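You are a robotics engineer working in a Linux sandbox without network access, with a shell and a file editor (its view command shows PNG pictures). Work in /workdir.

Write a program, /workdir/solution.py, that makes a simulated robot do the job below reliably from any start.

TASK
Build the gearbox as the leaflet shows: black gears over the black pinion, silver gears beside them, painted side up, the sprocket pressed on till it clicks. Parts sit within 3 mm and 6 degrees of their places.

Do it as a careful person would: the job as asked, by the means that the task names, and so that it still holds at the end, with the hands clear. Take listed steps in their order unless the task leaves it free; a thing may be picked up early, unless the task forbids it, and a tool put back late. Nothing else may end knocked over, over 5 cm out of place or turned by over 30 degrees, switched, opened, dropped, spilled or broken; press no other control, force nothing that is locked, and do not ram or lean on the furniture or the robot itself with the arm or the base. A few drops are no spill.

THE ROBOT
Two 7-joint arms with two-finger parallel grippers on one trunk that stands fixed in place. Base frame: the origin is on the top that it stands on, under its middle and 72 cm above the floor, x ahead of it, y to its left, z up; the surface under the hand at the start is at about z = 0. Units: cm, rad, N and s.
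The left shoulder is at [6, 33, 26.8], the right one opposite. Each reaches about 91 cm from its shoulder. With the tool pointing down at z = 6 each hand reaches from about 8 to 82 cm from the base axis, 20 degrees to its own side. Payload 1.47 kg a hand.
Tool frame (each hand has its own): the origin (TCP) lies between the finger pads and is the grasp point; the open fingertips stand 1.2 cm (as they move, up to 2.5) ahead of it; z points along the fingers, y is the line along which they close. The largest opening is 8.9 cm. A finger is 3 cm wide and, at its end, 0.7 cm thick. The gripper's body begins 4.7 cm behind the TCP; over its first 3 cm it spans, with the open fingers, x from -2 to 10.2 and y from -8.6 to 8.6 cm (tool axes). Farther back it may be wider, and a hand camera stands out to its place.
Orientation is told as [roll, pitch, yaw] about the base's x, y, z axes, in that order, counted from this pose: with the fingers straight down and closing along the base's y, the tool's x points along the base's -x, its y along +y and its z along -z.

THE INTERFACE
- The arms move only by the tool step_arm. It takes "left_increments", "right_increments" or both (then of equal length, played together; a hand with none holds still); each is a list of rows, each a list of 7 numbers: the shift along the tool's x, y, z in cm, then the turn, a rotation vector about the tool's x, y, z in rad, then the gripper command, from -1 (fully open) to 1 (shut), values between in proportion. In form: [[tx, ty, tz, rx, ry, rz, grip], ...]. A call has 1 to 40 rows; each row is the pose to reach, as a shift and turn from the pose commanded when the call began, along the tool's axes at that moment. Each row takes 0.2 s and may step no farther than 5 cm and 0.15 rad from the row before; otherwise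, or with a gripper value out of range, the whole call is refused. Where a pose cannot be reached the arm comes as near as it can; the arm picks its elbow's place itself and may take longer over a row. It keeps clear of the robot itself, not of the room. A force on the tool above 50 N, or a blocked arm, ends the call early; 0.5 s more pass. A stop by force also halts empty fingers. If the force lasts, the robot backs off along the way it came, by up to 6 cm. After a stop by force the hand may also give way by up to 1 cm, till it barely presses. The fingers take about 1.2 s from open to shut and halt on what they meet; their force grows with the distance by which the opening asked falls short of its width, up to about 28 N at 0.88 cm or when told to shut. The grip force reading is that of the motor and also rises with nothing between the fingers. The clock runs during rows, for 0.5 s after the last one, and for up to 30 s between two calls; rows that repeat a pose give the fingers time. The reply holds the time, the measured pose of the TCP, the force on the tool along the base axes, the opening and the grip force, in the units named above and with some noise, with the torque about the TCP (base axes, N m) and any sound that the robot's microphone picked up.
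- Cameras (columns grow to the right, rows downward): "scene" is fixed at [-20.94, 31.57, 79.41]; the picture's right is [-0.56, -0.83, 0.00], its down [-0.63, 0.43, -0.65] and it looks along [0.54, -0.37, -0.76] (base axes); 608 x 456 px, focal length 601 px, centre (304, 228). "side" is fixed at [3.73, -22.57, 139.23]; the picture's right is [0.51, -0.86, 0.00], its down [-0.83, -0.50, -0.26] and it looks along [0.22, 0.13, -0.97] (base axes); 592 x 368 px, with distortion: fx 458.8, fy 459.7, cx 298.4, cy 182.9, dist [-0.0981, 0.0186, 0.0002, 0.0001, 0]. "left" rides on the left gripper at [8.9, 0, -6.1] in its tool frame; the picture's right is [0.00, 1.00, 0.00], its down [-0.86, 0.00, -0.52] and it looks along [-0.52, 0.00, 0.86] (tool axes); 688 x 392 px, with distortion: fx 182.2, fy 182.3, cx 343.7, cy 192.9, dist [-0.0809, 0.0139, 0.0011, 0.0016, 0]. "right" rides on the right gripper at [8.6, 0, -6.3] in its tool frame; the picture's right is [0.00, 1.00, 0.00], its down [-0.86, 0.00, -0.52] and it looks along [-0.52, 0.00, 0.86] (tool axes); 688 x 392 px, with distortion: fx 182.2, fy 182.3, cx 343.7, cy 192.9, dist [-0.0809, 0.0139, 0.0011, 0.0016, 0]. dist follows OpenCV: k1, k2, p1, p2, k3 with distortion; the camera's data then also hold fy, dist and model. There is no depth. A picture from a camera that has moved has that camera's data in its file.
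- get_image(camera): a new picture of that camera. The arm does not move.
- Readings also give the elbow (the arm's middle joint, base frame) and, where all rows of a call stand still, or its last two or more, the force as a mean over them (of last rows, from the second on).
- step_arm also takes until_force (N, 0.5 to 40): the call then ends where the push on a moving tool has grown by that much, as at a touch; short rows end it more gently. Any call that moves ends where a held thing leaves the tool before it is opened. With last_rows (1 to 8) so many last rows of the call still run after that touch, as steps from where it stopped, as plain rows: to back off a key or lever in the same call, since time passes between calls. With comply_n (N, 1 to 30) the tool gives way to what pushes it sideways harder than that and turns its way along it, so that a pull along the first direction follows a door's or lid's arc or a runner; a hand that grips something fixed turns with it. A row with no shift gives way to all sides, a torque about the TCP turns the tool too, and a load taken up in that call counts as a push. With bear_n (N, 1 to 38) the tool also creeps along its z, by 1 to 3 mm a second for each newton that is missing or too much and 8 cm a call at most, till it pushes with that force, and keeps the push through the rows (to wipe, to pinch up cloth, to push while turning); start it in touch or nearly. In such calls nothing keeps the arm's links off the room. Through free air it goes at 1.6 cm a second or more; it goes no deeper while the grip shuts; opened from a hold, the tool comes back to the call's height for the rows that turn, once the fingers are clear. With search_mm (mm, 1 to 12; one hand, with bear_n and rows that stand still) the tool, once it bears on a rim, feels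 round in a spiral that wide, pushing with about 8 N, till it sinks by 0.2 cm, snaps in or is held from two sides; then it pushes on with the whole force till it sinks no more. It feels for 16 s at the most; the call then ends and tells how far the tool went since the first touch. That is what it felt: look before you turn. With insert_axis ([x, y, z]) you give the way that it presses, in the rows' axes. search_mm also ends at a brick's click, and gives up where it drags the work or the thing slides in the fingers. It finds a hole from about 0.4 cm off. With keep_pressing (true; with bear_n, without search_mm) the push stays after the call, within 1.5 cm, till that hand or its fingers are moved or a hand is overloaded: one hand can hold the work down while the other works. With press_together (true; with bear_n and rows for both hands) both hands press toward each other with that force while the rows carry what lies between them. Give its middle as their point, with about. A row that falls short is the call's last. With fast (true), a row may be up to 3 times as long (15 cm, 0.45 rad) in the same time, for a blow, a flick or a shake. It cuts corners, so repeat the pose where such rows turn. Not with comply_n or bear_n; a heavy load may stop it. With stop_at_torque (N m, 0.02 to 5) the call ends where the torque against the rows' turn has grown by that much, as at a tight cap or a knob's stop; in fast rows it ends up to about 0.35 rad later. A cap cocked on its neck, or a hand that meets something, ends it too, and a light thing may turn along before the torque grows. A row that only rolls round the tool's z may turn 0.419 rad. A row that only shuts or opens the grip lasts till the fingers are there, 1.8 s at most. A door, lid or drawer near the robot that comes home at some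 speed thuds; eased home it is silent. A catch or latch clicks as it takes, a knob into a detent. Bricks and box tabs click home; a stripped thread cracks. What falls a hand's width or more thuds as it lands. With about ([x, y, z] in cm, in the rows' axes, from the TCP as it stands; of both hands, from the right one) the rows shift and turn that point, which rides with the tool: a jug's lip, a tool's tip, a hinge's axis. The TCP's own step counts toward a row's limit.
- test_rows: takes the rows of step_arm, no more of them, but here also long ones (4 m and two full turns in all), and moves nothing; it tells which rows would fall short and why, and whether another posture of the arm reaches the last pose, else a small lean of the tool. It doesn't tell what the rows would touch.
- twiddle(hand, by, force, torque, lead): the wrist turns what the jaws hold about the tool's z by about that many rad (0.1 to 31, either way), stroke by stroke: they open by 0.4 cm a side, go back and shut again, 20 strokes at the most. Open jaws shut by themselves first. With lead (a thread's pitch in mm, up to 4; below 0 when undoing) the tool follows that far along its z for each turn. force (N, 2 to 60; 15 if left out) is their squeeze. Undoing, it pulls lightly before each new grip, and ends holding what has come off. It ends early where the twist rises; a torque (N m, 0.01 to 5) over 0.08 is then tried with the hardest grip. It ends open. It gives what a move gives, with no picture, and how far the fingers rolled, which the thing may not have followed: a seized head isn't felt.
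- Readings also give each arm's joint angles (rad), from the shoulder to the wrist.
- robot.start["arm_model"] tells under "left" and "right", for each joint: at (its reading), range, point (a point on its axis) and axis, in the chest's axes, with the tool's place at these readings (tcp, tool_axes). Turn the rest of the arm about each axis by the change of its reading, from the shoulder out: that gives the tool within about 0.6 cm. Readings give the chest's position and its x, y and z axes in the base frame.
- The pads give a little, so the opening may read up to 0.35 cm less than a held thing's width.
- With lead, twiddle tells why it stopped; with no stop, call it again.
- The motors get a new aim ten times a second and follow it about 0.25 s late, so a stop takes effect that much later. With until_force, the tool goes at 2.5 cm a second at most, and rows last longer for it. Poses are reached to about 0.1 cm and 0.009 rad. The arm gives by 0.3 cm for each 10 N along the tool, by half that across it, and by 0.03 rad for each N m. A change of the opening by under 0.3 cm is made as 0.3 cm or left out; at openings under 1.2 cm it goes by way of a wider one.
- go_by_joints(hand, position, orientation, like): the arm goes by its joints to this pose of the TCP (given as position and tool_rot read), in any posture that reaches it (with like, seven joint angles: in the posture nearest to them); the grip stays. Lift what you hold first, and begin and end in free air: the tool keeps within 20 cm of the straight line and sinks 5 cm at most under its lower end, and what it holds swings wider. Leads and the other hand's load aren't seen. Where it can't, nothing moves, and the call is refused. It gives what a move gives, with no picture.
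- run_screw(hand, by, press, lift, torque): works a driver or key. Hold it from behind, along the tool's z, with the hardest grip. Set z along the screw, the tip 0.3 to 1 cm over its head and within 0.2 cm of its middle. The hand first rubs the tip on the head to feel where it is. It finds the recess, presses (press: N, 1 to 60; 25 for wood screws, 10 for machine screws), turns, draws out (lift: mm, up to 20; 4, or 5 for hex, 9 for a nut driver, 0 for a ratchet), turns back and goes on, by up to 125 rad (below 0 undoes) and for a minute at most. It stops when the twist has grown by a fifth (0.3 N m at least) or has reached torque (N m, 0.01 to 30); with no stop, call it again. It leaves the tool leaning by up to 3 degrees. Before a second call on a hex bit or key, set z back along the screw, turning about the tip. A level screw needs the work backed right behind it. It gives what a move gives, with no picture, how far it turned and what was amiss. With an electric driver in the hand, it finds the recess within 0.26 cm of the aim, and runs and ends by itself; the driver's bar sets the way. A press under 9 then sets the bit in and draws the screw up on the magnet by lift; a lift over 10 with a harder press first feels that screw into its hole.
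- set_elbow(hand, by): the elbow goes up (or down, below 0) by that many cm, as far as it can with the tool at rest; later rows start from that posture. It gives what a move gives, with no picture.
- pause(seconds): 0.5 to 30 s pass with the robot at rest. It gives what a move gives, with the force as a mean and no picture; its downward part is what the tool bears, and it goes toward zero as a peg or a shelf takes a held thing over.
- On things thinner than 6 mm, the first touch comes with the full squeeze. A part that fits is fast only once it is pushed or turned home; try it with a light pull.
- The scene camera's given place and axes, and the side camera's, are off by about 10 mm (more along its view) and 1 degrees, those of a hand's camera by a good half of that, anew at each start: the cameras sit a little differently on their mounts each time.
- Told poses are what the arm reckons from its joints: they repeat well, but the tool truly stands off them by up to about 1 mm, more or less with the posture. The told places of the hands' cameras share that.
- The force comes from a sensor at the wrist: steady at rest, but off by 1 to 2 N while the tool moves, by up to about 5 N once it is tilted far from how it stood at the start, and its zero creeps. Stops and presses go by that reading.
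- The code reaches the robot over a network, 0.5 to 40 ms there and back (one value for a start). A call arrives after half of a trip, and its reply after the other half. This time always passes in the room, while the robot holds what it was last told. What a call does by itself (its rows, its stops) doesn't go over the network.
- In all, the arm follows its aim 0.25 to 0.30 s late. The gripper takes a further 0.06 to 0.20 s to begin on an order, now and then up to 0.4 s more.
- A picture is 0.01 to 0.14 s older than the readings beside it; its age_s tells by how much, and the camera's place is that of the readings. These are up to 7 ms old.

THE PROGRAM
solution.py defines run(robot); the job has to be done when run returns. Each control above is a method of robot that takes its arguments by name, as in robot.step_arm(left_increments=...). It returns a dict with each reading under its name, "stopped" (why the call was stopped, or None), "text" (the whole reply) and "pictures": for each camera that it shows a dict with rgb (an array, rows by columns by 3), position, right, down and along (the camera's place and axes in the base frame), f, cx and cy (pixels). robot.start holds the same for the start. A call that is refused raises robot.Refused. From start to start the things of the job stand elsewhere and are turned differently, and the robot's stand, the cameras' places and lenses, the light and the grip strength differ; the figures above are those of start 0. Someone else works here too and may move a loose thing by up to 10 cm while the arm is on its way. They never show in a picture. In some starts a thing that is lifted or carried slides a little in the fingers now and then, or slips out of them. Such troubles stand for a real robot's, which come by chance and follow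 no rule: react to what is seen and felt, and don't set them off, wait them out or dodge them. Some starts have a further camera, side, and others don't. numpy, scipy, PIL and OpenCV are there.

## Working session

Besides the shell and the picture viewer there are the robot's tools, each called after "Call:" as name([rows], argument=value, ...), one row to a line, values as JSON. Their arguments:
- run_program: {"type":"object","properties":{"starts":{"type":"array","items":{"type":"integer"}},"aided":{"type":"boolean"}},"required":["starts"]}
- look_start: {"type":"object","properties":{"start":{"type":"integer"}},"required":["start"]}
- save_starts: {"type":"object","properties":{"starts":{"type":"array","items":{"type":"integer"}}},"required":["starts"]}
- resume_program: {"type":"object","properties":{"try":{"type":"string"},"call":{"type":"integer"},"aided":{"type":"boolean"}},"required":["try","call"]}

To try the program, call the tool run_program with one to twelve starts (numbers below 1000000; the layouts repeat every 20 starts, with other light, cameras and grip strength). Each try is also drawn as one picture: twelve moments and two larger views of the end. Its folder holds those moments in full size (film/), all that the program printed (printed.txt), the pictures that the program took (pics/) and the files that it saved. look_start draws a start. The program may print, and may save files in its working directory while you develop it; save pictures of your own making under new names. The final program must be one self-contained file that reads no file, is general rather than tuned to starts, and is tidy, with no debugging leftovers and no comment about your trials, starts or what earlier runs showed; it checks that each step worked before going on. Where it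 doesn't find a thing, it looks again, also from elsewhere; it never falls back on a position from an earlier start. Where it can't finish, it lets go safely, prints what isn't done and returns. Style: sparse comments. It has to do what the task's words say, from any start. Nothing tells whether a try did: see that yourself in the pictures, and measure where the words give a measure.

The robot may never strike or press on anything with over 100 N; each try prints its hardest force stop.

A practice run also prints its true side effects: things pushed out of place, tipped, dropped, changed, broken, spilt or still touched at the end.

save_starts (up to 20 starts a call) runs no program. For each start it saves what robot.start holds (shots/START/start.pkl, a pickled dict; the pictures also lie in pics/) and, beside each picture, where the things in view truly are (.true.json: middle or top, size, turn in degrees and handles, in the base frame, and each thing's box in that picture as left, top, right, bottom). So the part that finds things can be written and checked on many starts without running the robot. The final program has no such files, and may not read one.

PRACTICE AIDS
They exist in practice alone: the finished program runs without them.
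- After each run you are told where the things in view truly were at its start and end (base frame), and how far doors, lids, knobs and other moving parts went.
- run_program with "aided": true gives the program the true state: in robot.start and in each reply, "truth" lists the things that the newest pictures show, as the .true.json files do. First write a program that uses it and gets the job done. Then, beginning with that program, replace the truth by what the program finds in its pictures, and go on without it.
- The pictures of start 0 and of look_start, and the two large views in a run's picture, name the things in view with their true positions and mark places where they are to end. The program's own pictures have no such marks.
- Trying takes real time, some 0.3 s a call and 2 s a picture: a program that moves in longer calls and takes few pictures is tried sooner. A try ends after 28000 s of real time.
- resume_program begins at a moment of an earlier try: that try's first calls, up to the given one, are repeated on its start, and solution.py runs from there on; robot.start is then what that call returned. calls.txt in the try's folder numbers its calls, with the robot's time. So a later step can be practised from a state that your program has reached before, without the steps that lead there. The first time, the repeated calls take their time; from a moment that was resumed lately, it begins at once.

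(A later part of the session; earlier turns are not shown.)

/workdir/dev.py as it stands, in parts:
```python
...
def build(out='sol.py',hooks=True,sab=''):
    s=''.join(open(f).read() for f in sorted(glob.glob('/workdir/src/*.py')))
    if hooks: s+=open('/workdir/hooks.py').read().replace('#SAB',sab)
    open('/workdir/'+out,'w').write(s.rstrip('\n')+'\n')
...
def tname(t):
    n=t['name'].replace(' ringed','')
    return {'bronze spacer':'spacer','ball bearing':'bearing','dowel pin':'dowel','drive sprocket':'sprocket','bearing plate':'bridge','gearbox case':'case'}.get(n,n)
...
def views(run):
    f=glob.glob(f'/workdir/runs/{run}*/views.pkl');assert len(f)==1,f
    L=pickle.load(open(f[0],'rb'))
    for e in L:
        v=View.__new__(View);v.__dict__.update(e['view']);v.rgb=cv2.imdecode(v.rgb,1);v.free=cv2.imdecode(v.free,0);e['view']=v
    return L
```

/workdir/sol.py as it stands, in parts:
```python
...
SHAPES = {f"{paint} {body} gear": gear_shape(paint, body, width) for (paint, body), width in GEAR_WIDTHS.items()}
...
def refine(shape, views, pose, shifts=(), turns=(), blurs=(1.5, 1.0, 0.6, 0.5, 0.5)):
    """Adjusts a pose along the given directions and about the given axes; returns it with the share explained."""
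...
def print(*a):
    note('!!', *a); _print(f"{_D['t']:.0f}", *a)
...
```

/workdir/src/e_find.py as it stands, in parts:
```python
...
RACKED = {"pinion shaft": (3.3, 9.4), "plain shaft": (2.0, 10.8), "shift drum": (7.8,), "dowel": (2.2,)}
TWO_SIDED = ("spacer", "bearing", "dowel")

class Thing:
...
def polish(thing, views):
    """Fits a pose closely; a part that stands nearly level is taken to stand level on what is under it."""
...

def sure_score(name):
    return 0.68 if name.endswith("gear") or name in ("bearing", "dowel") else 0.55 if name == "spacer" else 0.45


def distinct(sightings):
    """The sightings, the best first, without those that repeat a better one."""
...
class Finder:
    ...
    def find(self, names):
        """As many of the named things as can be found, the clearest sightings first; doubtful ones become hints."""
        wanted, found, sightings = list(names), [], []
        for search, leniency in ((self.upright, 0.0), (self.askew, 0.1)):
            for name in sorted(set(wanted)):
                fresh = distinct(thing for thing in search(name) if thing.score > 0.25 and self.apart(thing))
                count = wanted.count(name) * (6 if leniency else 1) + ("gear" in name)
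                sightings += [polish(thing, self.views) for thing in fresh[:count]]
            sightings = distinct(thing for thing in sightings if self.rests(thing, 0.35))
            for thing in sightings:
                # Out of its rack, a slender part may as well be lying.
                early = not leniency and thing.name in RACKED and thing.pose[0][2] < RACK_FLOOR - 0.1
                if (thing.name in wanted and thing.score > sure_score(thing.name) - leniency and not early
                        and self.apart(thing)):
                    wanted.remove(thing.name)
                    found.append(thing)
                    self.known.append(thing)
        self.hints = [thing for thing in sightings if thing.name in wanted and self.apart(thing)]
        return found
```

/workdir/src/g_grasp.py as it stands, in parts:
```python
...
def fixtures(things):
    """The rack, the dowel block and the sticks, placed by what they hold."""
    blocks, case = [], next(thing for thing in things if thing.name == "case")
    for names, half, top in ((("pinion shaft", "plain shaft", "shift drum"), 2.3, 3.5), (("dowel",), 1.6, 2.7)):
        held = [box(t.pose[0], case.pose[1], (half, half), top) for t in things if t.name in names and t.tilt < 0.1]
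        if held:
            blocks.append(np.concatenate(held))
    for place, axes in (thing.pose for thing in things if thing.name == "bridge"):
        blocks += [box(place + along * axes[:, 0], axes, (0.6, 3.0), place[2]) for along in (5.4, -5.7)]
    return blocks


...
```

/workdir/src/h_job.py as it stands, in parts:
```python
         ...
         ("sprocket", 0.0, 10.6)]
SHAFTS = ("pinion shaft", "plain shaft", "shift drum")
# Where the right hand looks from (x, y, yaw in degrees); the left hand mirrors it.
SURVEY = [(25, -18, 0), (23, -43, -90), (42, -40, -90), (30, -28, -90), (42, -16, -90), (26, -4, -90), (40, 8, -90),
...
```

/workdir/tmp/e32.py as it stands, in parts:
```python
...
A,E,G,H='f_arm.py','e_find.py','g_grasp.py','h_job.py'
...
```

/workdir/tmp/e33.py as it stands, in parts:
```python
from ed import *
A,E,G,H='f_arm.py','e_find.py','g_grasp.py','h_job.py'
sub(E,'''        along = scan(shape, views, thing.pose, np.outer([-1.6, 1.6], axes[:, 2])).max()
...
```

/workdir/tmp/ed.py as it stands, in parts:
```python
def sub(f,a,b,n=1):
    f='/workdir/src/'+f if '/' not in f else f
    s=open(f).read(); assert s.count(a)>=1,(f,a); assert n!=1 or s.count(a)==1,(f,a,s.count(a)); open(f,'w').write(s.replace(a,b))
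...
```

```bash
cd /workdir && cat hooks.py tmp/mk.py tmp/t12.py tmp/ed.py
```

```text
# ======== development hooks (not part of the final program)
import pickle as _pk, traceback as _tb, time as _tm, inspect as _insp
_D = {'t': 0, 'log': [], 'lines': [], 'job': None, 'calls': 0}
def _fmt(a):
    if isinstance(a, (float, np.floating)): return f"{a:.2f}"
    if isinstance(a, np.ndarray): return '[' + ' '.join(f"{x:.2f}" for x in a.ravel()) + ']'
    return str(a)
def note(*a):
    _D['lines'].append(f"{_D['t']:.0f} v{len(_D['log'])-1} " + ' '.join(_fmt(x) for x in a))
_print = print
def print(*a):
    note('!!', *a); _print(f"{_D['t']:.0f}", *a)
class _Robot:
    def __init__(s, r): s._r = r; s.start = r.start; s.Refused = r.Refused
    def __getattr__(s, n):
        f = getattr(s._r, n)
        def g(**k):
            if _D['t'] > 1900: raise RuntimeError('cap')
            t0 = _tm.time(); s0 = _D['t']; r = f(**k); _D['calls'] += 1
            key = n + ('_touch' if 'until_force' in k else ''); a = _D.setdefault('time', {}).setdefault(key, [0, 0, 0]); a[0] += 1; a[1] += _tm.time() - t0; a[2] += r.get('time_s', s0) - s0
            _D['t'] = r.get('time_s', _D['t']); _D['truth'] = r.get('truth')
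            if n == 'step_arm':
                ex = [l[:220] for l in r['text'].split('\n') if l.strip() and not l.startswith(('left', 'right', 'chest', 'time', 'stops so')) and 'force on the tool changed' not in l and l != 'stopped: None']
                if ex: note('text', ex, 'opening', r['left_opening'], r['right_opening'])
                for h in HANDS:
                    if h + '_increments' in k and (r[h + '_elbow'][2] < 33 or abs(r[h + '_joint angles'][2]) > 2.1): note('odd posture', h, r[h + '_elbow'], r[h + '_joint angles'])
            if n == 'go_by_joints': note('RESET', k['hand'], r[k['hand'] + '_joint angles'])
            if n == 'test_rows' and 'every row is in reach' not in r['text']: note('test', r['text'][:6], r['text'].partition('(')[2][:90].replace('\n', ' '))
            return r
        return g
_look = Arm.look
def _look2(self):
    v = _look(self); j = _D['job']
    _D['log'].append(dict(view=v, hand=self.hand, by=_insp.stack()[1].function, t=_D['t'], truth=_D.get('truth'), step=len(j.built),
        held=j.held and (j.held.name, j.held.pose), case=j.case and j.case.pose, loose=[(t.name, t.pose, t.score) for t in j.loose], seen=dict(j.last_seen)))
    return v
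Arm.look = _look2
_init = Job.__init__
def _init2(self, robot):
    _D['job'] = self; _init(self, robot)
Job.__init__ = _init2
_survey = Job.survey
def _survey2(self):
    t = _tm.time(); _survey(self)
    note('survey', round(_tm.time() - t), len(self.loose), [(t.name, t.middle.round(1).tolist(), round(np.degrees(t.tilt)), round(float(t.score), 2)) for t in self.loose if t.tilt > 0.01 or t.score < 0.55])
Job.survey = _survey2
_run = run
_SAB = {}   # step -> [stage, ...]
_SKIP = None
#SAB
_bring = Job.bring
def _drop(self):
    arm = self.arm; lo = arm.least_opening
    arm.work_fingers(arm.opening + 0.6); arm.least_opening = lo; arm.grip = 1.0
    note('SABOTAGE', arm.place); arm.go(arm.aim[0], hold=5, loaded=True)
def _bring2(self, along, mouth):
    todo = _SAB.get(len(self.built))
    if todo:
        st = todo.pop(0); arm = self.arm
        place, axes = self.tool_for(along, mouth + 1.2); h = max(self.carrying_height(axes), place[2])
        if st == 'flip':
            global settling
            keep = settling; settling = lambda name, rise, drop: keep(name, -rise, drop)
            try:
                name = self.held.name; self.set_down(); self.search(name)
                for _ in range(3):
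                    th = next(t for t in self.loose if t.name == name); note('flipping', np.degrees(th.tilt))
                    if th.tilt > 2.9: break
                    g = min((g for g in plan_grasps(th, self.room(th), [arm], False)), key=lambda g: g.cost)
                    self.pick(th, g); self.set_down(); self.search(name)
            finally: settling = keep
            raise Trouble('flipped')
        if st != 'lift': arm.to_height(h)
        if isinstance(st, float): arm.travel(arm.aim[0] + st * (place - arm.aim[0]), arm.aim[1], h)
        if isinstance(st, tuple): arm.travel(self.case.pose[0] + self.case.pose[1] @ [st[0], st[1], 0], axes, h)
        if st == 'seat': _bring(self, along, mouth)
        _drop(self)
    _bring(self, along, mouth)
Job.bring = _bring2
def run(robot):
    t = _tm.time()
    try: _run(_Robot(robot))
    except Exception as e: _print('CRASH', repr(e)[:150]); note(_tb.format_exc())
    for e in _D['log']:
        v = e['view']; d = dict(v.__dict__); d['rgb'] = cv2.imencode('.png', d['rgb'])[1]; d['free'] = cv2.imencode('.png', d['free'])[1]; e['view'] = d
    _pk.dump(_D['log'], open('views.pkl', 'wb'))
    note({k: [round(x) for x in v] for k, v in _D['time'].items()})
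    open('notes.txt', 'w').write('\n'.join(_D['lines']) + '\n')
    _print('built', len(_D['job'].built), 'sim', _D['t'], 'real', round(_tm.time() - t), 'calls', _D['calls'], 'views', len(_D['log']))
from dev import *
def marks():
    o={}
    for n in range(20):
        T={tname(t):t['centre'][:2] for t in truth(n)}
        o[n]=[round(float(x),1) for x in T['red silver gear']]
    return o
def make(plans):
    P=marks()
    sab=f'''_P={P}
_PLANS={plans}
_sv=Job.survey
def _setup(self):
    _sv(self)
    q=next(t.middle[:2] for t in self.loose if t.name=='red silver gear')
    n=min(_P,key=lambda n:np.linalg.norm(q-_P[n]))
    if n not in _PLANS: return
    keep,sab=_PLANS[n]
    _print('plan',n)
    _SAB.update(sab)
    inst=Job.install
    def install(self,name,along,home):
        if len(self.built) in keep: inst(self,name,along,home)
        else: self.built.append((name,along,home))
    Job.install=install
    Job.known=lambda self:[self.case]+self.loose+[self.seated(*s) for i,s in enumerate(self.built) if i in keep]
Job.survey=_setup
'''
    build('solution.py',sab=sab)
if __name__=='__main__':
    A=[0,1,11,12,13];B=list(range(11))
    make({1:(A,{0:['top'],1:[0.5],11:['lift'],13:[0.3]}),
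          3:(A,{0:[0.4],1:['lift'],12:[0.3],13:['top']}),
          5:(A,{0:['seat'],1:[0.9],11:['seat'],12:['top']}),
          17:(A,{0:['lift'],1:['seat'],11:[0.85],13:['lift']}),
          6:(B[:6],{2:['flip'],3:[(2.0,4.0)],4:['seat']}),
          9:(B[:6],{2:[(-3.0,4.0)],3:['flip'],5:[0.9]}),
          12:(B,{4:[0.8],6:[(6.0,-3.0)],9:[(-2.5,3.8)],10:['seat']}),
          19:(list(range(18)),{14:[0.4],15:[0.9],16:['seat'],17:[0.6]})})
from dev import *
class R: 
    Refused=Exception
def arms():
    s=pickle.load(open('shots/0/start.pkl','rb')); R.start=s
    return [Arm(R,h) for h in HANDS]
def state(run,i0,skip=False):
    L=views(run); e=L[i0]
    V=[x['view'] for x in L[:22]]
    board=Finder(V,*TABLE).board
    case=Thing('case',e['case']); loose=[Thing(*x) for x in e['loose']]
    first=[Thing(*x) for x in L[22]['loose']]+[Thing(n,(np.array(t['centre'])-[0,0,4.7],np.eye(3))) for t in truth(int(run[-2:])) for n in [tname(t)] if n=='pinion shaft']
    fx=fixtures([case]+first); racks=[t.pose[0][:2] for t in first if t.name in RACKED]
    built=[Thing(n,(case.pose[0]+case.pose[1]@[a,0,f],case.pose[1])) for k,(n,a,f) in enumerate(STEPS[:e['step']]) if not skip or k in (0,1,11,12,13)]
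    known=[case]+loose+built
    return L,board,fx,racks,known
if __name__=='__main__':
  AR=arms()
  for run,i0,name,skip in (('027_start63',49,'dowel',1),('027_start65',30,'plain shaft',1),('027_start77',48,'dowel',1),('027_start66',63,'yellow black gear',0),('027_start72',95,'blue silver gear',0),('027_start79',133,'bearing',0),('027_start79',96,'bridge',0)):
    L,board,fx,racks,known=state(run,i0,skip)
    room=Room(board,fx+[b for t in known for b in blocks_of(t)])
    V=[x['view'] for x in L[i0:i0+3] if x['by']=='look_round']; spot=L[i0]['seen'][name]
    t=time.time(); F=Finder(V,spot[:2]-16,spot[:2]+16,room,known,racks); f=F.find([name])
    T=[(t_['centre'],t_.get('tilt')) for t_ in L[i0]['truth'] if tname(t_)==name]
    print(run,name,len(V),round(time.time()-t),'s truth',T)
    for th in f+F.hints[:3]:
        g=sorted([g for sq in (True,False) for g in plan_grasps(th,room,AR,sq)],key=lambda g:g.cost)
        print('   ','found' if th in f else 'hint',th.middle,round(np.degrees(th.tilt)),round(th.score,2),g and (g[0].arm.hand,round(g[0].cost,1),g[0].place,g[0].arm.polar(g[0].place,g[0].axes)[3:]))
def sub(f,a,b,n=1):
    f='/workdir/src/'+f if '/' not in f else f
    s=open(f).read(); assert s.count(a)>=1,(f,a); assert n!=1 or s.count(a)==1,(f,a,s.count(a)); open(f,'w').write(s.replace(a,b))
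def cut(f,a,b,new=''):
    f='/workdir/src/'+f
    s=open(f).read(); i=s.index(a); j=s.index(b,i) if b else len(s); open(f,'w').write(s[:i]+new+s[j:]); return s[i:j]
```

```bash
cd /workdir && cat > tmp/e40.py <<'EOF'
from ed import *
sub('e_find.py','''def sure_score(name):''','''def turned_round(thing, views):
    """Sightings of a lying shaft with its ends swapped."""
    place, axes = thing.pose
    return [polish(Thing(thing.name, (place + (thing.shape.height + slide) * axes[:, 2], axes * [1, -1, -1])), views)
            for slide in (-1.2, 0.0, 1.2)]


def sure_score(name):''')
sub('e_find.py','''                sightings += [polish(thing, self.views) for thing in fresh[:count]]
''','''                fresh = distinct(polish(thing, self.views) for thing in fresh[:count])
                sightings += fresh + (turned_round(fresh[0], self.views) if fresh and leniency and name in SHAFTS else [])
''')
sub('e_find.py','''TWO_SIDED = (''','''SHAFTS = ("pinion shaft", "plain shaft", "shift drum")
TWO_SIDED = (''')
sub('h_job.py','''SHAFTS = ("pinion shaft", "plain shaft", "shift drum")
''','')
sub('g_grasp.py','''(("pinion shaft", "plain shaft", "shift drum"), 2.3, 3.5)''','(SHAFTS, 2.3, 3.5)')
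EOF
PYTHONPATH=tmp:$PYTHONPATH ./py tmp/e40.py && PYTHONPATH=tmp:$PYTHONPATH timeout 550 ./py tmp/t12.py
```

```text
027_start63 dowel 3 11 s truth [([28.5, 6.1, 11.0], 2), ([25.3, -19.9, 3.1], 90)]
    found [ 25.28 -19.78   3.11] 81 0.84 ('left', np.float64(31.9), array([ 25.29, -19.28,   5.3 ]), array([2.78, 0.  , 0.  , 0.  ]))
027_start65 plain shaft 3 18 s truth [([36.8, -5.7, 4.0], 112)]
    found [36.93 -5.65  4.  ] 113 0.65 ('right', np.float64(33.3), array([38.54, -5.53,  4.88]), array([3.77, 0.  , 0.  , 0.  ]))
027_start77 dowel 3 12 s truth [([26.0, 0.7, 2.7], 90), ([24.0, -22.0, 3.0], 0)]
    hint [25.45 14.96  2.47] 66 0.52 []
    hint [ 33.63 -10.65   2.6 ] 0 0.46 []
    hint [ 34.84 -10.99   2.22] 88 0.45 []
027_start66 yellow black gear 3 1 s truth [([25.9, -9.8, 3.0], 0)]
    found [25.85 -9.7   3.  ] 20 0.69 []
027_start72 blue silver gear 3 8 s truth [([32.0, -6.1, 3.1], 173)]
    hint [32.12 -6.13  3.17] 168 0.56 []
    hint [32.11 -6.    3.  ] 180 0.56 []
    hint [ 28.48 -17.65   3.55] 114 0.53 []
027_start79 bearing 3 6 s truth [([25.2, -3.5, 3.3], 158), ([23.8, -39.9, 2.0], 0)]
    hint [25.15 -3.89  4.47] 25 0.43 ('right', np.float64(29.1), array([23.87, -3.73,  6.93]), array([ 1.14, -0.  , -0.17,  0.  ]))
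    hint [25.09 -3.77  4.81] 40 0.4 []
    hint [25.18 -3.75  3.94] 16 0.4 ('right', np.float64(36.2), array([23.68, -3.76,  6.7 ]), array([1.02, 0.  , 0.  , 0.  ]))
027_start79 bridge 3 1 s truth [([37.1, -21.2, 2.0], 0)]
    found [ 37.14 -21.28   1.98] 0 0.72 ('right', np.float64(3.6), array([ 37.14, -21.28,   3.96]), array([2.01, 0.  , 0.  , 0.  ]))
```

```bash
cd /workdir && grep -n "turned_round" src/*.py && ./py -c "from dev import *; build('solution.py')" && tail -3 solution.py && awk 'length>120' src/*.py
```

```text
src/e_find.py:137:def turned_round(thing, views):
src/e_find.py:244:                sightings += fresh + (turned_round(fresh[0], self.views) if fresh and leniency and name in SHAFTS else [])
    note({k: [round(x) for x in v] for k, v in _D['time'].items()})
    open('notes.txt', 'w').write('\n'.join(_D['lines']) + '\n')
    _print('built', len(_D['job'].built), 'sim', _D['t'], 'real', round(_tm.time() - t), 'calls', _D['calls'], 'views', len(_D['log']))
    + [([(r, x)], 0.5, 0.9, "cast side", "cast") for r, x in ((0.9, 8.2), (2.07, 4.2), (2.07, 0), (1.1, -5), (0.9, -8.2))],
                sightings += fresh + (turned_round(fresh[0], self.views) if fresh and leniency and name in SHAFTS else [])
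             np.degrees(np.arccos(np.clip((axes[best] @ axis)[2], -1, 1))), "drop", (places - wanted)[best, 2], cost[best])
        self.bring(along, 2.7 if name in SHAFTS else 9.4 if name == "dowel" else 11.8 if name == "bridge" else shaft_top)
```

Call:
run_program(starts=[58,44], aided=true)

```text
start 58: the program ran to its end; ended at 1211 s after 737 calls; force stops 0; side effects: none; picture: runs/029_start58/film.png
truly, at the start (base frame, cm): pinion shaft middle [44.0, 15.0, 6.6], turned -90.0 degrees; plain shaft middle [44.0, 9.0, 7.3], turned -90.0 degrees; red ringed silver gear middle [17.3, 37.9, 0.7], turned 80.0 degrees; yellow ringed silver gear middle [33.5, 25.5, 2.2], turned -90.0 degrees; yellow ringed black gear middle [18.3, 16.6, 0.7], turned 72.0 degrees; blue ringed silver gear middle [32.7, 37.2, 2.2], turned -104.0 degrees; blue ringed black gear middle [35.2, -19.4, 2.2], turned -175.0 degrees; green ringed silver gear middle [36.4, -10.1, 2.2], turned 162.0 degrees; green ringed black gear middle [43.9, 27.4, 2.2], turned -99.0 degrees; bronze spacer middle [50.5, 10.7, 1.9], turned 108.0 degrees; dowel pin middle [24.0, -7.8, 3.0], turned -90.0 degrees; ball bearing middle [26.9, -16.7, 2.0], turned 142.0 degrees; bronze spacer middle [38.2, 3.9, 1.9], turned 6.0 degrees; dowel pin middle [24.0, -12.0, 3.0], turned -90.0 degrees; ball bearing middle [28.8, -8.6, 2.0], turned 114.0 degrees; shift drum middle [44.0, 2.5, 6.8], turned -90.0 degrees
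truly, at the end (base frame, cm): pinion shaft middle [28.6, 12.2, 7.2], turned -90.0 degrees; plain shaft middle [28.5, 8.0, 7.9], turned -91.0 degrees; red ringed silver gear middle [28.6, 7.9, 5.2], turned -26.0 degrees; yellow ringed silver gear middle [28.6, 8.0, 6.6], turned -104.0 degrees; yellow ringed black gear middle [28.6, 12.2, 6.6], turned -17.0 degrees; blue ringed silver gear middle [28.6, 8.0, 8.0], turned -164.0 degrees; blue ringed black gear middle [28.6, 12.2, 8.0], turned 155.0 degrees; green ringed silver gear middle [28.6, 8.0, 9.4], turned -127.0 degrees; green ringed black gear middle [28.6, 12.2, 9.4], turned -144.0 degrees; bronze spacer middle [28.6, 12.2, 10.5], turned 33.0 degrees; dowel pin middle [28.5, 16.2, 11.0], turned -75.0 degrees; ball bearing middle [28.6, 12.1, 11.7], turned 127.0 degrees; bronze spacer middle [28.6, 8.0, 10.5], turned -83.0 degrees; ball bearing middle [28.6, 8.0, 11.7], turned -156.0 degrees; shift drum middle [28.6, 3.0, 7.4], turned -104.0 degrees; bearing plate middle [28.5, 8.0, 11.4], turned -90.0 degrees
461 green silver gear: it slipped out of the fingers
791 bridge: it slipped out of the fingers
824 bridge: it slipped out of the fingers
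921 bridge: it does not go into its seat
built 18 sim 1210.6 real 2403 calls 737 views 145

start 44: the program ran to its end; ended at 1131 s after 701 calls; force stops 1, the hardest at 52 N; side effects: none; picture: runs/029_start44/film.png
truly, at the start (base frame, cm): pinion shaft middle [44.0, 10.0, 6.6], turned -90.0 degrees; plain shaft middle [44.0, 4.0, 7.3], turned -90.0 degrees; red ringed silver gear middle [17.9, 29.4, 0.7], turned 29.0 degrees; yellow ringed silver gear middle [29.5, 20.8, 2.2], turned -100.0 degrees; yellow ringed black gear middle [20.2, 21.2, 1.6], turned -83.0 degrees; blue ringed silver gear middle [33.6, 28.2, 2.2], turned -139.0 degrees; blue ringed black gear middle [32.5, -20.6, 2.2], turned -90.0 degrees; green ringed silver gear middle [34.1, -12.7, 2.2], turned 154.0 degrees; green ringed black gear middle [42.7, 22.6, 2.2], turned -11.0 degrees; bronze spacer middle [53.7, 29.2, 0.4], turned -147.0 degrees; dowel pin middle [24.0, -12.8, 3.0], turned -90.0 degrees; ball bearing middle [27.7, -26.7, 2.0], turned 65.0 degrees; bronze spacer middle [27.3, 30.6, 1.9], turned 41.0 degrees; dowel pin middle [24.0, -17.0, 3.0], turned -90.0 degrees; ball bearing middle [20.2, -30.7, 1.3], turned -64.0 degrees; shift drum middle [44.0, -2.5, 6.8], turned -90.0 degrees
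truly, at the end (base frame, cm): pinion shaft middle [28.6, 7.2, 7.2], turned -91.0 degrees; plain shaft middle [28.6, 3.0, 7.9], turned -95.0 degrees; red ringed silver gear middle [28.6, 3.0, 5.2], turned -104.0 degrees; yellow ringed silver gear middle [28.6, 3.0, 6.6], turned -129.0 degrees; yellow ringed black gear middle [28.6, 7.2, 6.6], turned 56.0 degrees; blue ringed silver gear middle [28.6, 3.0, 8.0], turned 40.0 degrees; blue ringed black gear middle [28.6, 7.2, 8.0], turned -75.0 degrees; green ringed silver gear middle [28.6, 3.0, 9.4], turned 140.0 degrees; green ringed black gear middle [28.6, 7.2, 9.4], turned -40.0 degrees; bronze spacer middle [28.6, 3.0, 10.5], turned 139.0 degrees; dowel pin middle [28.5, 11.2, 11.0], turned -77.0 degrees; ball bearing middle [28.6, 7.2, 11.7], turned 126.0 degrees; bronze spacer middle [28.6, 7.2, 10.5], turned 11.0 degrees; dowel pin middle [28.5, -5.2, 11.0], turned -58.0 degrees; ball bearing middle [28.6, 3.0, 11.7], turned -130.0 degrees; shift drum middle [28.6, -2.0, 7.4], turned -90.0 degrees
422 blue silver gear: it slipped out of the fingers
845 bearing: it slipped out of the fingers
1022 bearing: the left arm was stopped: stopped in row 21 (left hand): the force on the tool passed its limit at 52 N (the readings are from after the stop); the commanded pose is now the measured one
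1075 sprocket: it slipped out of the fingers
built 18 sim 1131.1 real 2156 calls 701 views 130
```

```bash
cd /workdir && awk '$1>=740 && $1<=1060' runs/029_start58/notes.txt | cut -c1-260
```

```text
741 v88 pressed 0.82 -0.05 [-0.01 0.01 0.01]
742 v88 grasp shift drum [44.08 2.50 6.80] 0.00 left 0.87 [44.08 2.50 10.16] [48.79 -0.68 10.16 2.51 0.00 0.00 0.00] True
748 v89 last look [-0.06 0.17 0.00] 0.63 0.55
754 v89 grip 3.17 [0.40 0.40 0.80] [0.01 -0.05 0.04]
754 v90 held [-0.06 0.00 8.30] fit [0.00 0.07 0.06] 0.57
759 v91 case [28.58 8.07 1.50] 0.00 0.75 0.81
759 v91 held [-0.06 0.00 8.30] fit [-0.00 0.06 -0.03] 0.36
765 v92 case [28.53 8.06 1.55] 0.00 0.76 0.76
765 v92 held [-0.06 0.06 8.30] fit [-0.00 0.03 0.11] 0.22
771 v92 thread [0.00 0.00] [0.05 -0.04] [-0.01 0.03] 0.98 True [-0.40 0.30 -2.10]
777 v93 case [28.57 8.07 1.52] 0.00 0.85 0.88
777 v93 inspect shift drum -0.25 0.40
777 v93 grasp bridge [42.60 -16.00 2.69] 0.00 left 1.10 [42.60 -16.00 4.30] [61.16 -0.93 4.30 2.50 0.00 0.00 0.00] True
784 v94 last look [-0.07 0.06 0.00] 0.71 0.67
790 v94 grip 4.36 [-0.30 0.00 0.30] [0.01 0.02 -0.03]
790 v95 held [0.02 0.00 2.03] fit [-0.00 0.11 0.03] 0.58
791 v95 text ['stopped in row 5 (left hand): the held thing left the tool; the commanded pose is now the measured one'] opening 3.08 3.40
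791 v95 !! bridge: it slipped out of the fingers
804 v98 grasp bridge [42.53 -15.98 2.68] 0.00 left 1.77 [42.53 -15.98 4.28] [61.10 -0.93 4.28 2.49 0.00 0.00 0.00] True
815 v99 last look [-0.06 0.02 0.00] 0.73 0.66
821 v99 grip 4.36 [-0.10 0.20 0.20] [0.00 0.00 -0.00]
821 v100 held [-0.01 -0.00 2.05] fit [0.00 0.11 0.03] 0.58
824 v100 text ['stopped in row 4 (left hand): the held thing left the tool; the commanded pose is now the measured one'] opening 2.12 3.40
824 v100 !! bridge: it slipped out of the fingers
836 v103 grasp bridge [42.59 -16.09 2.67] 0.00 left 2.30 [42.59 -16.09 4.28] [61.23 -0.93 4.28 2.46 0.00 0.00 0.00] True
847 v104 last look [-0.12 0.00 0.00] 0.73 0.68
852 v104 grip 4.32 [-0.60 0.90 0.30] [-0.05 -0.09 -0.02]
852 v105 held [-0.10 0.00 2.04] fit [0.00 0.07 -0.39] 0.29
858 v106 case [28.57 8.06 1.52] 0.00 0.83 0.75
858 v106 held [-0.10 0.00 2.04] fit [0.00 0.09 -0.29] 0.14
864 v106 thread [0.00 0.00] [-0.00 0.00] [0.06 -0.06] 10.45 True [-0.30 0.70 0.80]
867 v106 thread [0.14 0.00] [0.16 0.07] [0.17 -0.03] 10.45 True [-0.10 0.40 1.00]
871 v106 thread [0.07 0.12] [0.03 0.14] [0.07 0.09] 10.45 True [-0.30 0.30 0.90]
874 v106 thread [-0.07 0.12] [-0.06 0.06] [-0.06 0.08] 10.43 True [-1.10 0.00 0.90]
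878 v106 thread [-0.14 0.00] [-0.14 0.07] [-0.19 -0.03] 10.45 True [-0.20 0.80 0.80]
881 v106 thread [-0.07 -0.12] [-0.08 -0.11] [-0.01 -0.14] 10.44 True [-0.30 0.60 1.10]
885 v106 thread [0.07 -0.12] [0.07 -0.15] [0.06 -0.16] 10.46 True [-0.70 0.30 0.80]
888 v106 thread [0.28 0.00] [0.24 -0.02] [0.26 0.03] 10.43 True [-0.90 -0.10 0.50]
892 v106 thread [0.23 0.16] [0.23 0.20] [0.23 0.14] 10.43 True [-0.20 -0.10 0.90]
896 v106 thread [0.09 0.27] [0.14 0.26] [0.13 0.25] 10.43 True [-0.20 0.20 0.90]
899 v106 thread [-0.09 0.27] [-0.07 0.25] [-0.03 0.22] 10.40 True [-0.10 -0.20 1.00]
902 v106 thread [-0.23 0.16] [-0.28 0.23] [-0.22 0.23] 10.42 True [-0.60 -0.10 0.80]
906 v106 thread [-0.28 0.00] [-0.37 -0.02] [-0.31 -0.05] 10.42 True [-0.20 0.80 0.80]
909 v106 thread [-0.23 -0.16] [-0.24 -0.11] [-0.22 -0.14] 10.42 True [-0.20 0.00 0.70]
913 v106 thread [-0.09 -0.27] [-0.03 -0.30] [-0.03 -0.33] 10.41 True [-0.30 0.50 -0.20]
916 v106 thread [0.09 -0.27] [0.05 -0.15] [0.07 -0.24] 10.40 True [-0.70 0.80 0.60]
920 v106 thread [0.23 -0.16] [0.17 -0.19] [0.21 -0.23] 10.39 True [-0.50 0.90 0.60]
921 v106 !! bridge: it does not go into its seat
922 v106 set down [29.54 31.59 4.69] [135.00 -7.50] tilt 7.50 drop 0.00 -14.18
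999 v128 grasp bridge [28.74 32.36 1.97] 0.00 right 2.76 [28.74 32.36 3.96] [69.20 1.24 3.96 2.02 0.00 0.00 0.00] True
1017 v129 last look [0.08 0.01 0.00] 0.65 0.69
1023 v129 grip 4.36 [0.10 -0.20 0.40] [-0.01 -0.02 -0.05]
1023 v130 held [0.01 -0.00 2.39] fit [-0.00 -0.02 0.02] 0.64
1028 v131 case [28.64 7.96 1.47] -0.00 0.77 0.71
1028 v131 held [0.01 -0.00 2.39] fit [0.00 0.01 -0.04] 0.34
1035 v131 thread [0.00 0.00] [0.06 0.05] [-0.02 0.04] 9.45 False [-0.80 -1.10 4.00]
1041 v132 case [28.61 7.95 1.51] -0.00 0.86 0.86
1041 v132 inspect bridge -0.20 0.49
1041 v132 grasp bearing [27.01 -16.74 1.95] 0.00 right 1.01 [27.01 -16.74 4.31] [26.57 0.66 4.31 1.97 0.00 0.00 0.00] True
1050 v133 last look [0.00 0.03 0.00] 0.91 0.92
1056 v133 grip 3.17 [-0.10 0.30 0.50] [-0.02 -0.01 0.00]
1056 v134 held [0.00 -0.00 2.81] fit [-0.00 0.03 -0.03] 0.81
```

```bash
cd /workdir && awk '$1>=820 && $1<=1140' runs/029_start44/notes.txt | cut -c1-300; grep -h "RESET\|odd posture\|leant\|hardest" runs/029_*/notes.txt | cut -c1-200 | head -20
```

```text
823 v101 thread [0.00 0.00] [-0.05 -0.01] [-0.02 -0.01] 9.34 False [-1.60 1.10 2.80]
828 v102 case [28.45 2.98 1.50] -0.00 0.88 0.82
828 v102 inspect bridge -0.20 0.48
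828 v102 grasp bearing [27.70 -26.83 1.95] 0.00 left 1.66 [27.70 -26.83 4.31] [63.64 -1.22 4.31 2.27 0.00 0.00 0.00] True
838 v103 last look [0.04 0.18 0.00] 0.87 0.91
843 v103 grip 3.16 [-0.60 0.10 -0.60] [0.04 0.03 -0.03]
843 v104 held [0.05 0.00 2.78] fit [0.00 0.02 -0.03] 0.78
845 v104 text ['stopped in row 6 (left hand): the held thing left the tool; the commanded pose is now the measured one'] opening 0.00 3.40
845 v104 !! bearing: it slipped out of the fingers
855 v107 grasp bearing [27.80 -26.74 1.95] 0.00 left 2.09 [27.80 -26.74 4.31] [63.59 -1.22 4.31 1.74 0.00 0.00 0.00] True
867 v108 last look [-0.00 0.04 0.00] 0.91 0.91
872 v108 grip 3.16 [-0.20 0.10 -0.50] [-0.04 0.02 0.01]
872 v109 held [-0.02 0.00 2.82] fit [-0.00 0.03 -0.05] 0.76
878 v110 case [28.46 2.96 1.47] -0.00 0.88 0.81
878 v110 held [-0.02 0.00 2.82] fit [-0.00 0.04 -0.07] 0.67
882 v110 thread [0.00 0.00] [0.03 0.02] [0.03 0.00] 10.18 True [-0.30 0.30 -0.10]
906 v110 text ['stopped in row 7 (left hand): the held thing left the tool; the commanded pose is now the measured one'] opening 2.08 3.40
907 v110 pressed 0.44 -0.03 [0.11 -0.02 0.02]
910 v111 case [28.44 2.96 1.46] -0.00 0.61 0.41
910 v111 inspect bearing -0.00 0.79
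915 v111 grasp bearing [20.18 -30.79 1.32] 43.46 right 24.43 [19.95 -30.79 3.33] [14.12 0.16 3.33 3.30 0.00 -0.40 0.00] False
929 v112 grip 3.12 [0.30 -0.70 -0.50] [0.03 0.05 -0.05]
929 v113 held [1.37 -0.00 1.90] fit [-0.00 -0.01 0.10] 0.27
933 v113 test right  row 13: the arm is stretched; short by 4.9 cm and 4.852 rad; another posture of the arm re
933 v113 test right  row 13: the arm is stretched; short by 4.9 cm and 4.939 rad; another posture of the arm re
933 v113 test right  row 13: the arm is stretched; short by 5.4 cm and 5.044 rad; another posture of the arm re
933 v113 test right  row 13: the arm is stretched; short by 5.2 cm and 5.044 rad; another posture of the arm re
933 v113 test right  row 13: the arm is stretched; short by 5.0 cm and 5.009 rad; another posture of the arm re
933 v113 test right  row 13: the arm is stretched; short by 5.4 cm and 5.114 rad; another posture of the arm re
933 v113 test right  row 13: the arm is stretched; short by 5.3 cm and 5.114 rad; another posture of the arm re
933 v113 test right  row 13: the arm is stretched; short by 5.7 cm and 5.219 rad; another posture of the arm re
933 v113 test right  row 13: the arm is stretched; short by 5.7 cm and 5.201 rad; another posture of the arm re
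933 v113 test right  row 13: the arm is stretched; short by 5.3 cm and 5.184 rad; another posture of the arm re
933 v113 test right  row 13: the arm is stretched; short by 5.8 cm and 5.253 rad; another posture of the arm re
933 v113 test right  row 13: the arm is stretched; short by 5.7 cm and 5.253 rad; another posture of the arm re
933 v113 test right  row 13: the arm is stretched; short by 6.1 cm and 5.376 rad; another posture of the arm re
933 v113 test right  row 13: the arm is stretched; short by 5.6 cm and 5.306 rad; another posture of the arm re
933 v113 test right  row 13: the arm is stretched; short by 6.2 cm and 5.411 rad; another posture of the arm re
933 v113 test right  row 13: the arm is stretched; short by 5.9 cm and 5.411 rad; another posture of the arm re
933 v113 test right  row 13: the arm is stretched; short by 6.0 cm and 5.445 rad; another posture of the arm re
933 v113 test right  row 13: the arm is stretched; short by 6.5 cm and 5.515 rad; another posture of the arm re
933 v113 set down [35.18 25.82 4.61] [135.00 -36.66] tilt 30.00 drop 0.00 -7.11
969 v116 grasp bearing [34.71 25.94 1.95] 0.00 left 0.96 [34.71 25.94 4.31] [29.57 -0.24 4.31 2.34 0.00 0.00 0.00] True
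980 v117 last look [0.02 0.07 0.00] 0.87 0.89
985 v117 grip 3.20 [-0.10 0.00 0.00] [-0.02 -0.02 0.01]
985 v118 held [-0.02 0.00 2.82] fit [0.00 0.04 -0.03] 0.81
990 v119 case [28.52 2.99 1.51] -0.00 0.74 0.65
990 v119 held [-0.02 0.00 2.82] fit [-0.00 0.03 -0.06] 0.61
996 v119 thread [0.00 0.00] [-0.01 0.02] [0.03 -0.01] 10.44 True [-0.30 0.70 -0.10]
1017 v119 text ['stopped in row 4 (left hand): the held thing left the tool; the commanded pose is now the measured one'] opening 1.68 4.32
1022 v119 text ['stopped in row 21 (left hand): the force on the tool passed its limit at 52 N (the readings are from after the stop); the commanded pose is now the measured one'] opening 2.36 4.32
1022 v119 !! bearing: the left arm was stopped: stopped in row 21 (left hand): the force on the tool passed its limit at 52 N (the readings are from after the stop); the commanded pose is now the measured one
1026 v119 RESET left [0.6, 0.005, 0.098, 1.773, 0.003, 1.367, -0.744]
1049 v119 text ['stopped in row 7 (left hand): the held thing left the tool; the commanded pose is now the measured one'] opening 1.96 4.32
1050 v119 pressed -0.02 -0.06 [0.08 -0.00 -0.05]
1053 v120 case [28.52 2.97 1.50] 0.00 0.86 0.77
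1053 v120 inspect bearing -0.00 0.69
1060 v120 grasp sprocket [35.38 -31.33 2.05] 0.00 right 6.18 [35.38 -31.33 4.75] [29.43 0.06 4.75 2.15 0.00 0.00 0.00] True
1067 v121 last look [0.02 -0.03 0.00] 0.41 0.46
1072 v121 grip 2.60 [0.80 -0.40 0.10] [0.00 -0.02 0.03]
1072 v122 held [0.03 0.00 3.28] fit [0.00 -0.06 0.19] 0.42
1075 v122 text ['heard: thud', 'stopped in row 4 (right hand): the held thing left the tool; the commanded pose is now the measured one'] opening 1.96 0.00
1075 v122 !! sprocket: it slipped out of the fingers
1084 v125 grasp sprocket [35.65 -31.37 2.05] 0.00 right 6.06 [35.65 -31.37 4.75] [29.69 0.05 4.75 2.15 0.00 0.00 0.00] True
1096 v126 last look [0.03 -0.01 0.00] 0.43 0.45
1100 v126 grip 2.56 [0.70 0.10 0.40] [0.00 0.06 0.04]
1100 v127 held [-0.05 0.00 3.29] fit [0.00 -0.05 0.17] 0.43
1106 v128 case [28.55 2.90 1.52] -0.00 0.79 0.80
1106 v128 held [-0.05 0.00 3.29] fit [0.00 -0.05 0.18] 0.31
1111 v128 thread [0.00 0.00] [-0.01 -0.02] [0.06 0.03] 10.75 True [0.80 -0.40 0.50]
1118 v128 text ['heard: snap'] opening 1.96 2.56
1120 v128 sprocket 10.48 True
1125 v129 case [28.54 2.91 1.52] -0.00 0.80 0.79
1125 v129 inspect sprocket -0.00 0.31
1131 v129 {'step_arm': [402, 1429, 801], 'get_image': [130, 88, 0], 'set_elbow': [6, 9, 7], 'test_rows': [76, 65, 0], 'step_arm_touch': [86, 470, 323], 'go_by_joints': [1, 1, 1]}
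590 v78 odd posture left [19.02, 25.68, 52.62] [-2.389, -0.382, 2.384, 2.649, -0.452, -0.452, 0.585]
591 v79 odd posture left [19.11, 25.81, 52.5] [-2.398, -0.386, 2.391, 2.642, -0.461, -0.45, 0.59]
593 v79 odd posture left [21.2, 24.29, 50.89] [-2.421, -0.485, 2.419, 2.63, -0.443, -0.539, 0.616]
595 v79 odd posture left [21.2, 24.29, 50.89] [-2.421, -0.485, 2.419, 2.63, -0.443, -0.539, 0.616]
597 v80 odd posture left [18.81, 25.78, 52.71] [-2.379, -0.375, 2.37, 2.649, -0.463, -0.454, 0.592]
1026 v119 RESET left [0.6, 0.005, 0.098, 1.773, 0.003, 1.367, -0.744]
```

```bash
cd /workdir && ls runs/029_start44 && awk '{print}' runs/029_start44/calls.txt | sed -n '1,3p' | cut -c1-300; grep -n "" runs/029_start44/calls.txt | awk -F'[: ]+' '{print}' | sed -n '608,650p' | cut -c1-260
```

```text
calls.txt
film
film.png
notes.txt
pics
printed.txt
solution.py
views.pkl
1 1.0 s step_arm
2 5.5 s step_arm
3 7.6 s step_arm
608:608 980.2 s get_image
609:609 981.2 s step_arm
610:610 983.0 s step_arm
611:611 985.1 s step_arm
612:612 985.1 s get_image
613:613 986.9 s step_arm
614:614 988.2 s step_arm
615:615 990.4 s step_arm
616:616 990.4 s get_image
617:617 991.8 s step_arm
618:618 992.7 s step_arm
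619:619 995.7 s step_arm
620:620 997.6 s step_arm
621:621 998.9 s step_arm
622:622 999.8 s step_arm
623:623 1002.0 s step_arm
624:624 1004.9 s step_arm
625:625 1006.4 s step_arm
626:626 1008.2 s step_arm
627:627 1009.9 s step_arm
628:628 1011.6 s step_arm
629:629 1013.1 s step_arm
630:630 1015.9 s step_arm
631:631 1017.4 s step_arm
632:632 1021.9 s step_arm
633:633 1023.5 s step_arm
634:634 1025.0 s step_arm
635:635 1025.8 s go_by_joints
636:636 1027.7 s step_arm
637:637 1028.6 s step_arm
638:638 1030.1 s step_arm
639:639 1035.9 s step_arm
640:640 1037.4 s step_arm
641:641 1038.9 s step_arm
642:642 1040.6 s step_arm
643:643 1042.2 s step_arm
644:644 1044.2 s step_arm
645:645 1045.7 s step_arm
646:646 1046.8 s step_arm
647:647 1049.1 s step_arm
648:648 1050.0 s step_arm
649:649 1051.3 s step_arm
650:650 1052.3 s step_arm
```

```bash
cd /workdir && cat > tmp/v1.py <<'EOF'
from dev import *
L=views('029_start58')
ims=[]
for i in (95,100,104,105,106,130,131):
    v=L[i]['view']; a=v.rgb[20:330,170:520,::-1].copy()
    cv2.putText(a,f"{i} {L[i]['by']}",(5,20),0,0.6,(0,0,255),2); ims.append(cv2.resize(a,None,fx=1.3,fy=1.3,interpolation=cv2.INTER_CUBIC))
    print(i,[ (t['centre'],t.get('tilt'),t.get('turn')) for t in L[i]['truth'] if tname(t)=='bridge'], v.tcp)
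ims.append(0*ims[0])
cv2.imwrite('tmp/o.png',np.vstack([np.hstack(ims[:4]),np.hstack(ims[4:])]))
EOF
./py tmp/v1.py
```

```text
95 [([42.4, -16.0, 2.8], 0, None)] [ 42.56 -15.87   4.27]
100 [([42.4, -16.0, 2.8], 0, None)] [ 42.47 -15.91   4.3 ]
104 [([42.5, -16.2, 2.8], 0, None)] [ 42.61 -16.05   6.71]
105 [([42.3, -15.6, 2.9], 1, None)] [ 42.38 -16.15   4.25]
106 [] [28.59  8.07 17.89]
130 [([28.8, 32.3, 2.0], 0, None)] [28.86 32.4   3.93]
131 [([28.4, 8.0, 16.0], 0, None)] [28.54  8.13 17.99]
```

View /workdir/tmp/o.png

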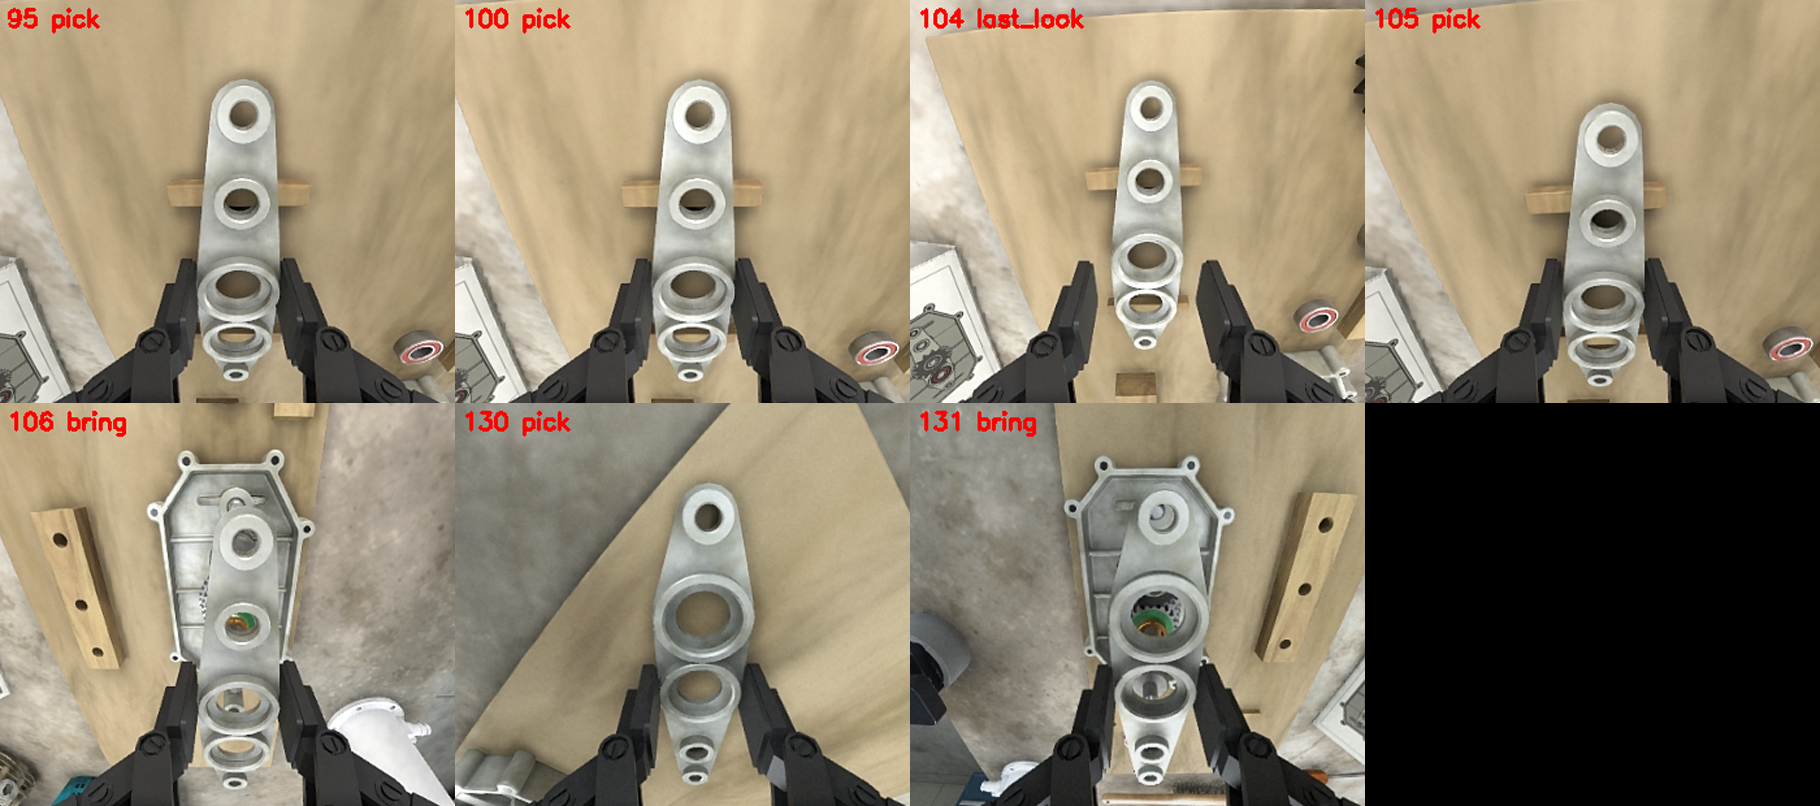

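```bash
cd /workdir && cat > tmp/t14.py <<'EOF'
from dev import *
from multiprocessing import Pool
def one(f):
    run=f.split('/')[-2]; out=[]
    try: L=views(run)
    except Exception as e: return out
    for i,e in enumerate(L):
        if e['by']!='pick' or not e['held']: continue
        v=e['view']; name,(p,A)=e['held']; ax=v.tool_axes
        pose=(v.tcp+ax@p, ax@A); sh=SHAPES[name]
        fits=[refine(sh,[v],(pose[0]+s*ax[:,0],pose[1]),ax.T[:2]) for s in (0,-0.5,0.5)]
        q,ex=max(fits,key=lambda fit:fit[1]+0.1*(fit is fits[0]))
        out.append((name,run,i,*((q[0]-pose[0])@ax)[:2],ex,fits[0][1],float(np.degrees(np.arccos(abs(A[2,2]))))))
    return out
if __name__=='__main__':
    fs=sorted(glob.glob('/workdir/runs/02[5679]*/views.pkl'))
    with Pool(os.cpu_count()) as P: R=sum(P.map(one,fs),[])
    pickle.dump(R,open('tmp/t14.pkl','wb'))
    for name in sorted({r[0] for r in R}):
        x=np.array([r[3] for r in R if r[0]==name and r[7]<3]); e=np.array([r[5] for r in R if r[0]==name and r[7]<3])
        print(f"{name:20s} n={len(x)} x: mean {x.mean():.2f} sd {x.std():.2f} min {x.min():.2f} max {x.max():.2f} expl min {e.min():.2f} med {np.median(e):.2f}")
    for r in R:
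        if abs(r[3])>0.25: print(r[:3],np.round(r[3:],2))
EOF
nproc; timeout 570 ./py tmp/t14.py
```

```text
2
bearing              n=15 x: mean -0.04 sd 0.07 min -0.17 max 0.08 expl min 0.57 med 0.78
blue black gear      n=10 x: mean -0.01 sd 0.09 min -0.17 max 0.14 expl min 0.83 med 0.86
blue silver gear     n=9 x: mean -0.00 sd 0.05 min -0.08 max 0.08 expl min 0.75 med 0.79
bridge               n=12 x: mean -0.08 sd 0.17 min -0.62 max 0.06 expl min 0.43 med 0.56
dowel                n=22 x: mean -0.30 sd 0.33 min -0.80 max 0.05 expl min 0.30 med 0.58
green black gear     n=7 x: mean -0.02 sd 0.06 min -0.09 max 0.05 expl min 0.77 med 0.86
green silver gear    n=7 x: mean -0.01 sd 0.08 min -0.14 max 0.09 expl min 0.70 med 0.76
pinion shaft         n=19 x: mean -0.01 sd 0.09 min -0.18 max 0.13 expl min 0.66 med 0.72
plain shaft          n=19 x: mean -0.07 sd 0.12 min -0.27 max 0.12 expl min 0.30 med 0.38
red silver gear      n=48 x: mean -0.00 sd 0.06 min -0.09 max 0.14 expl min 0.59 med 0.76
shift drum           n=9 x: mean -0.06 sd 0.07 min -0.16 max 0.04 expl min 0.49 med 0.56
spacer               n=14 x: mean -0.01 sd 0.06 min -0.16 max 0.08 expl min 0.47 med 0.63
sprocket             n=7 x: mean 0.03 sd 0.12 min -0.10 max 0.19 expl min 0.44 med 0.47
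yellow black gear    n=12 x: mean -0.01 sd 0.06 min -0.12 max 0.08 expl min 0.80 med 0.82
yellow silver gear   n=10 x: mean -0.01 sd 0.10 min -0.16 max 0.12 expl min 0.76 med 0.81
('dowel', '026_start41', 70) [-0.72 -0.16  0.54  0.42  0.11]
('plain shaft', '027_start62', 28) [-0.27  0.09  0.38  0.38  0.11]
('dowel', '027_start62', 69) [-0.72 -0.03  0.85  0.51  0.  ]
('dowel', '027_start62', 72) [-0.76  0.01  0.75  0.55  0.17]
('dowel', '027_start63', 48) [-0.68 -0.06  0.63  0.49  0.17]
('dowel', '027_start64', 130) [-0.8  -0.08  0.71  0.6   0.  ]
('dowel', '027_start74', 74) [-0.72 -0.08  0.77  0.52  0.29]
('dowel', '027_start74', 77) [-0.73 -0.06  0.78  0.6   0.11]
('plain shaft', '027_start79', 28) [-0.26  0.02  0.4   0.4   0.29]
('dowel', '027_start79', 82) [-0.73 -0.04  0.7   0.49  0.11]
('bridge', '029_start58', 105) [-0.62  0.17  0.43  0.22  0.11]/workdir/tmp/t14.py:13: RuntimeWarning: invalid value encountered in arccos
  out.append((name,run,i,*((q[0]-pose[0])@ax)[:2],ex,fits[0][1],float(np.degrees(np.arccos(abs(A[2,2]))))))
/workdir/tmp/t14.py:13: RuntimeWarning: invalid value encountered in arccos
  out.append((name,run,i,*((q[0]-pose[0])@ax)[:2],ex,fits[0][1],float(np.degrees(np.arccos(abs(A[2,2]))))))
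```

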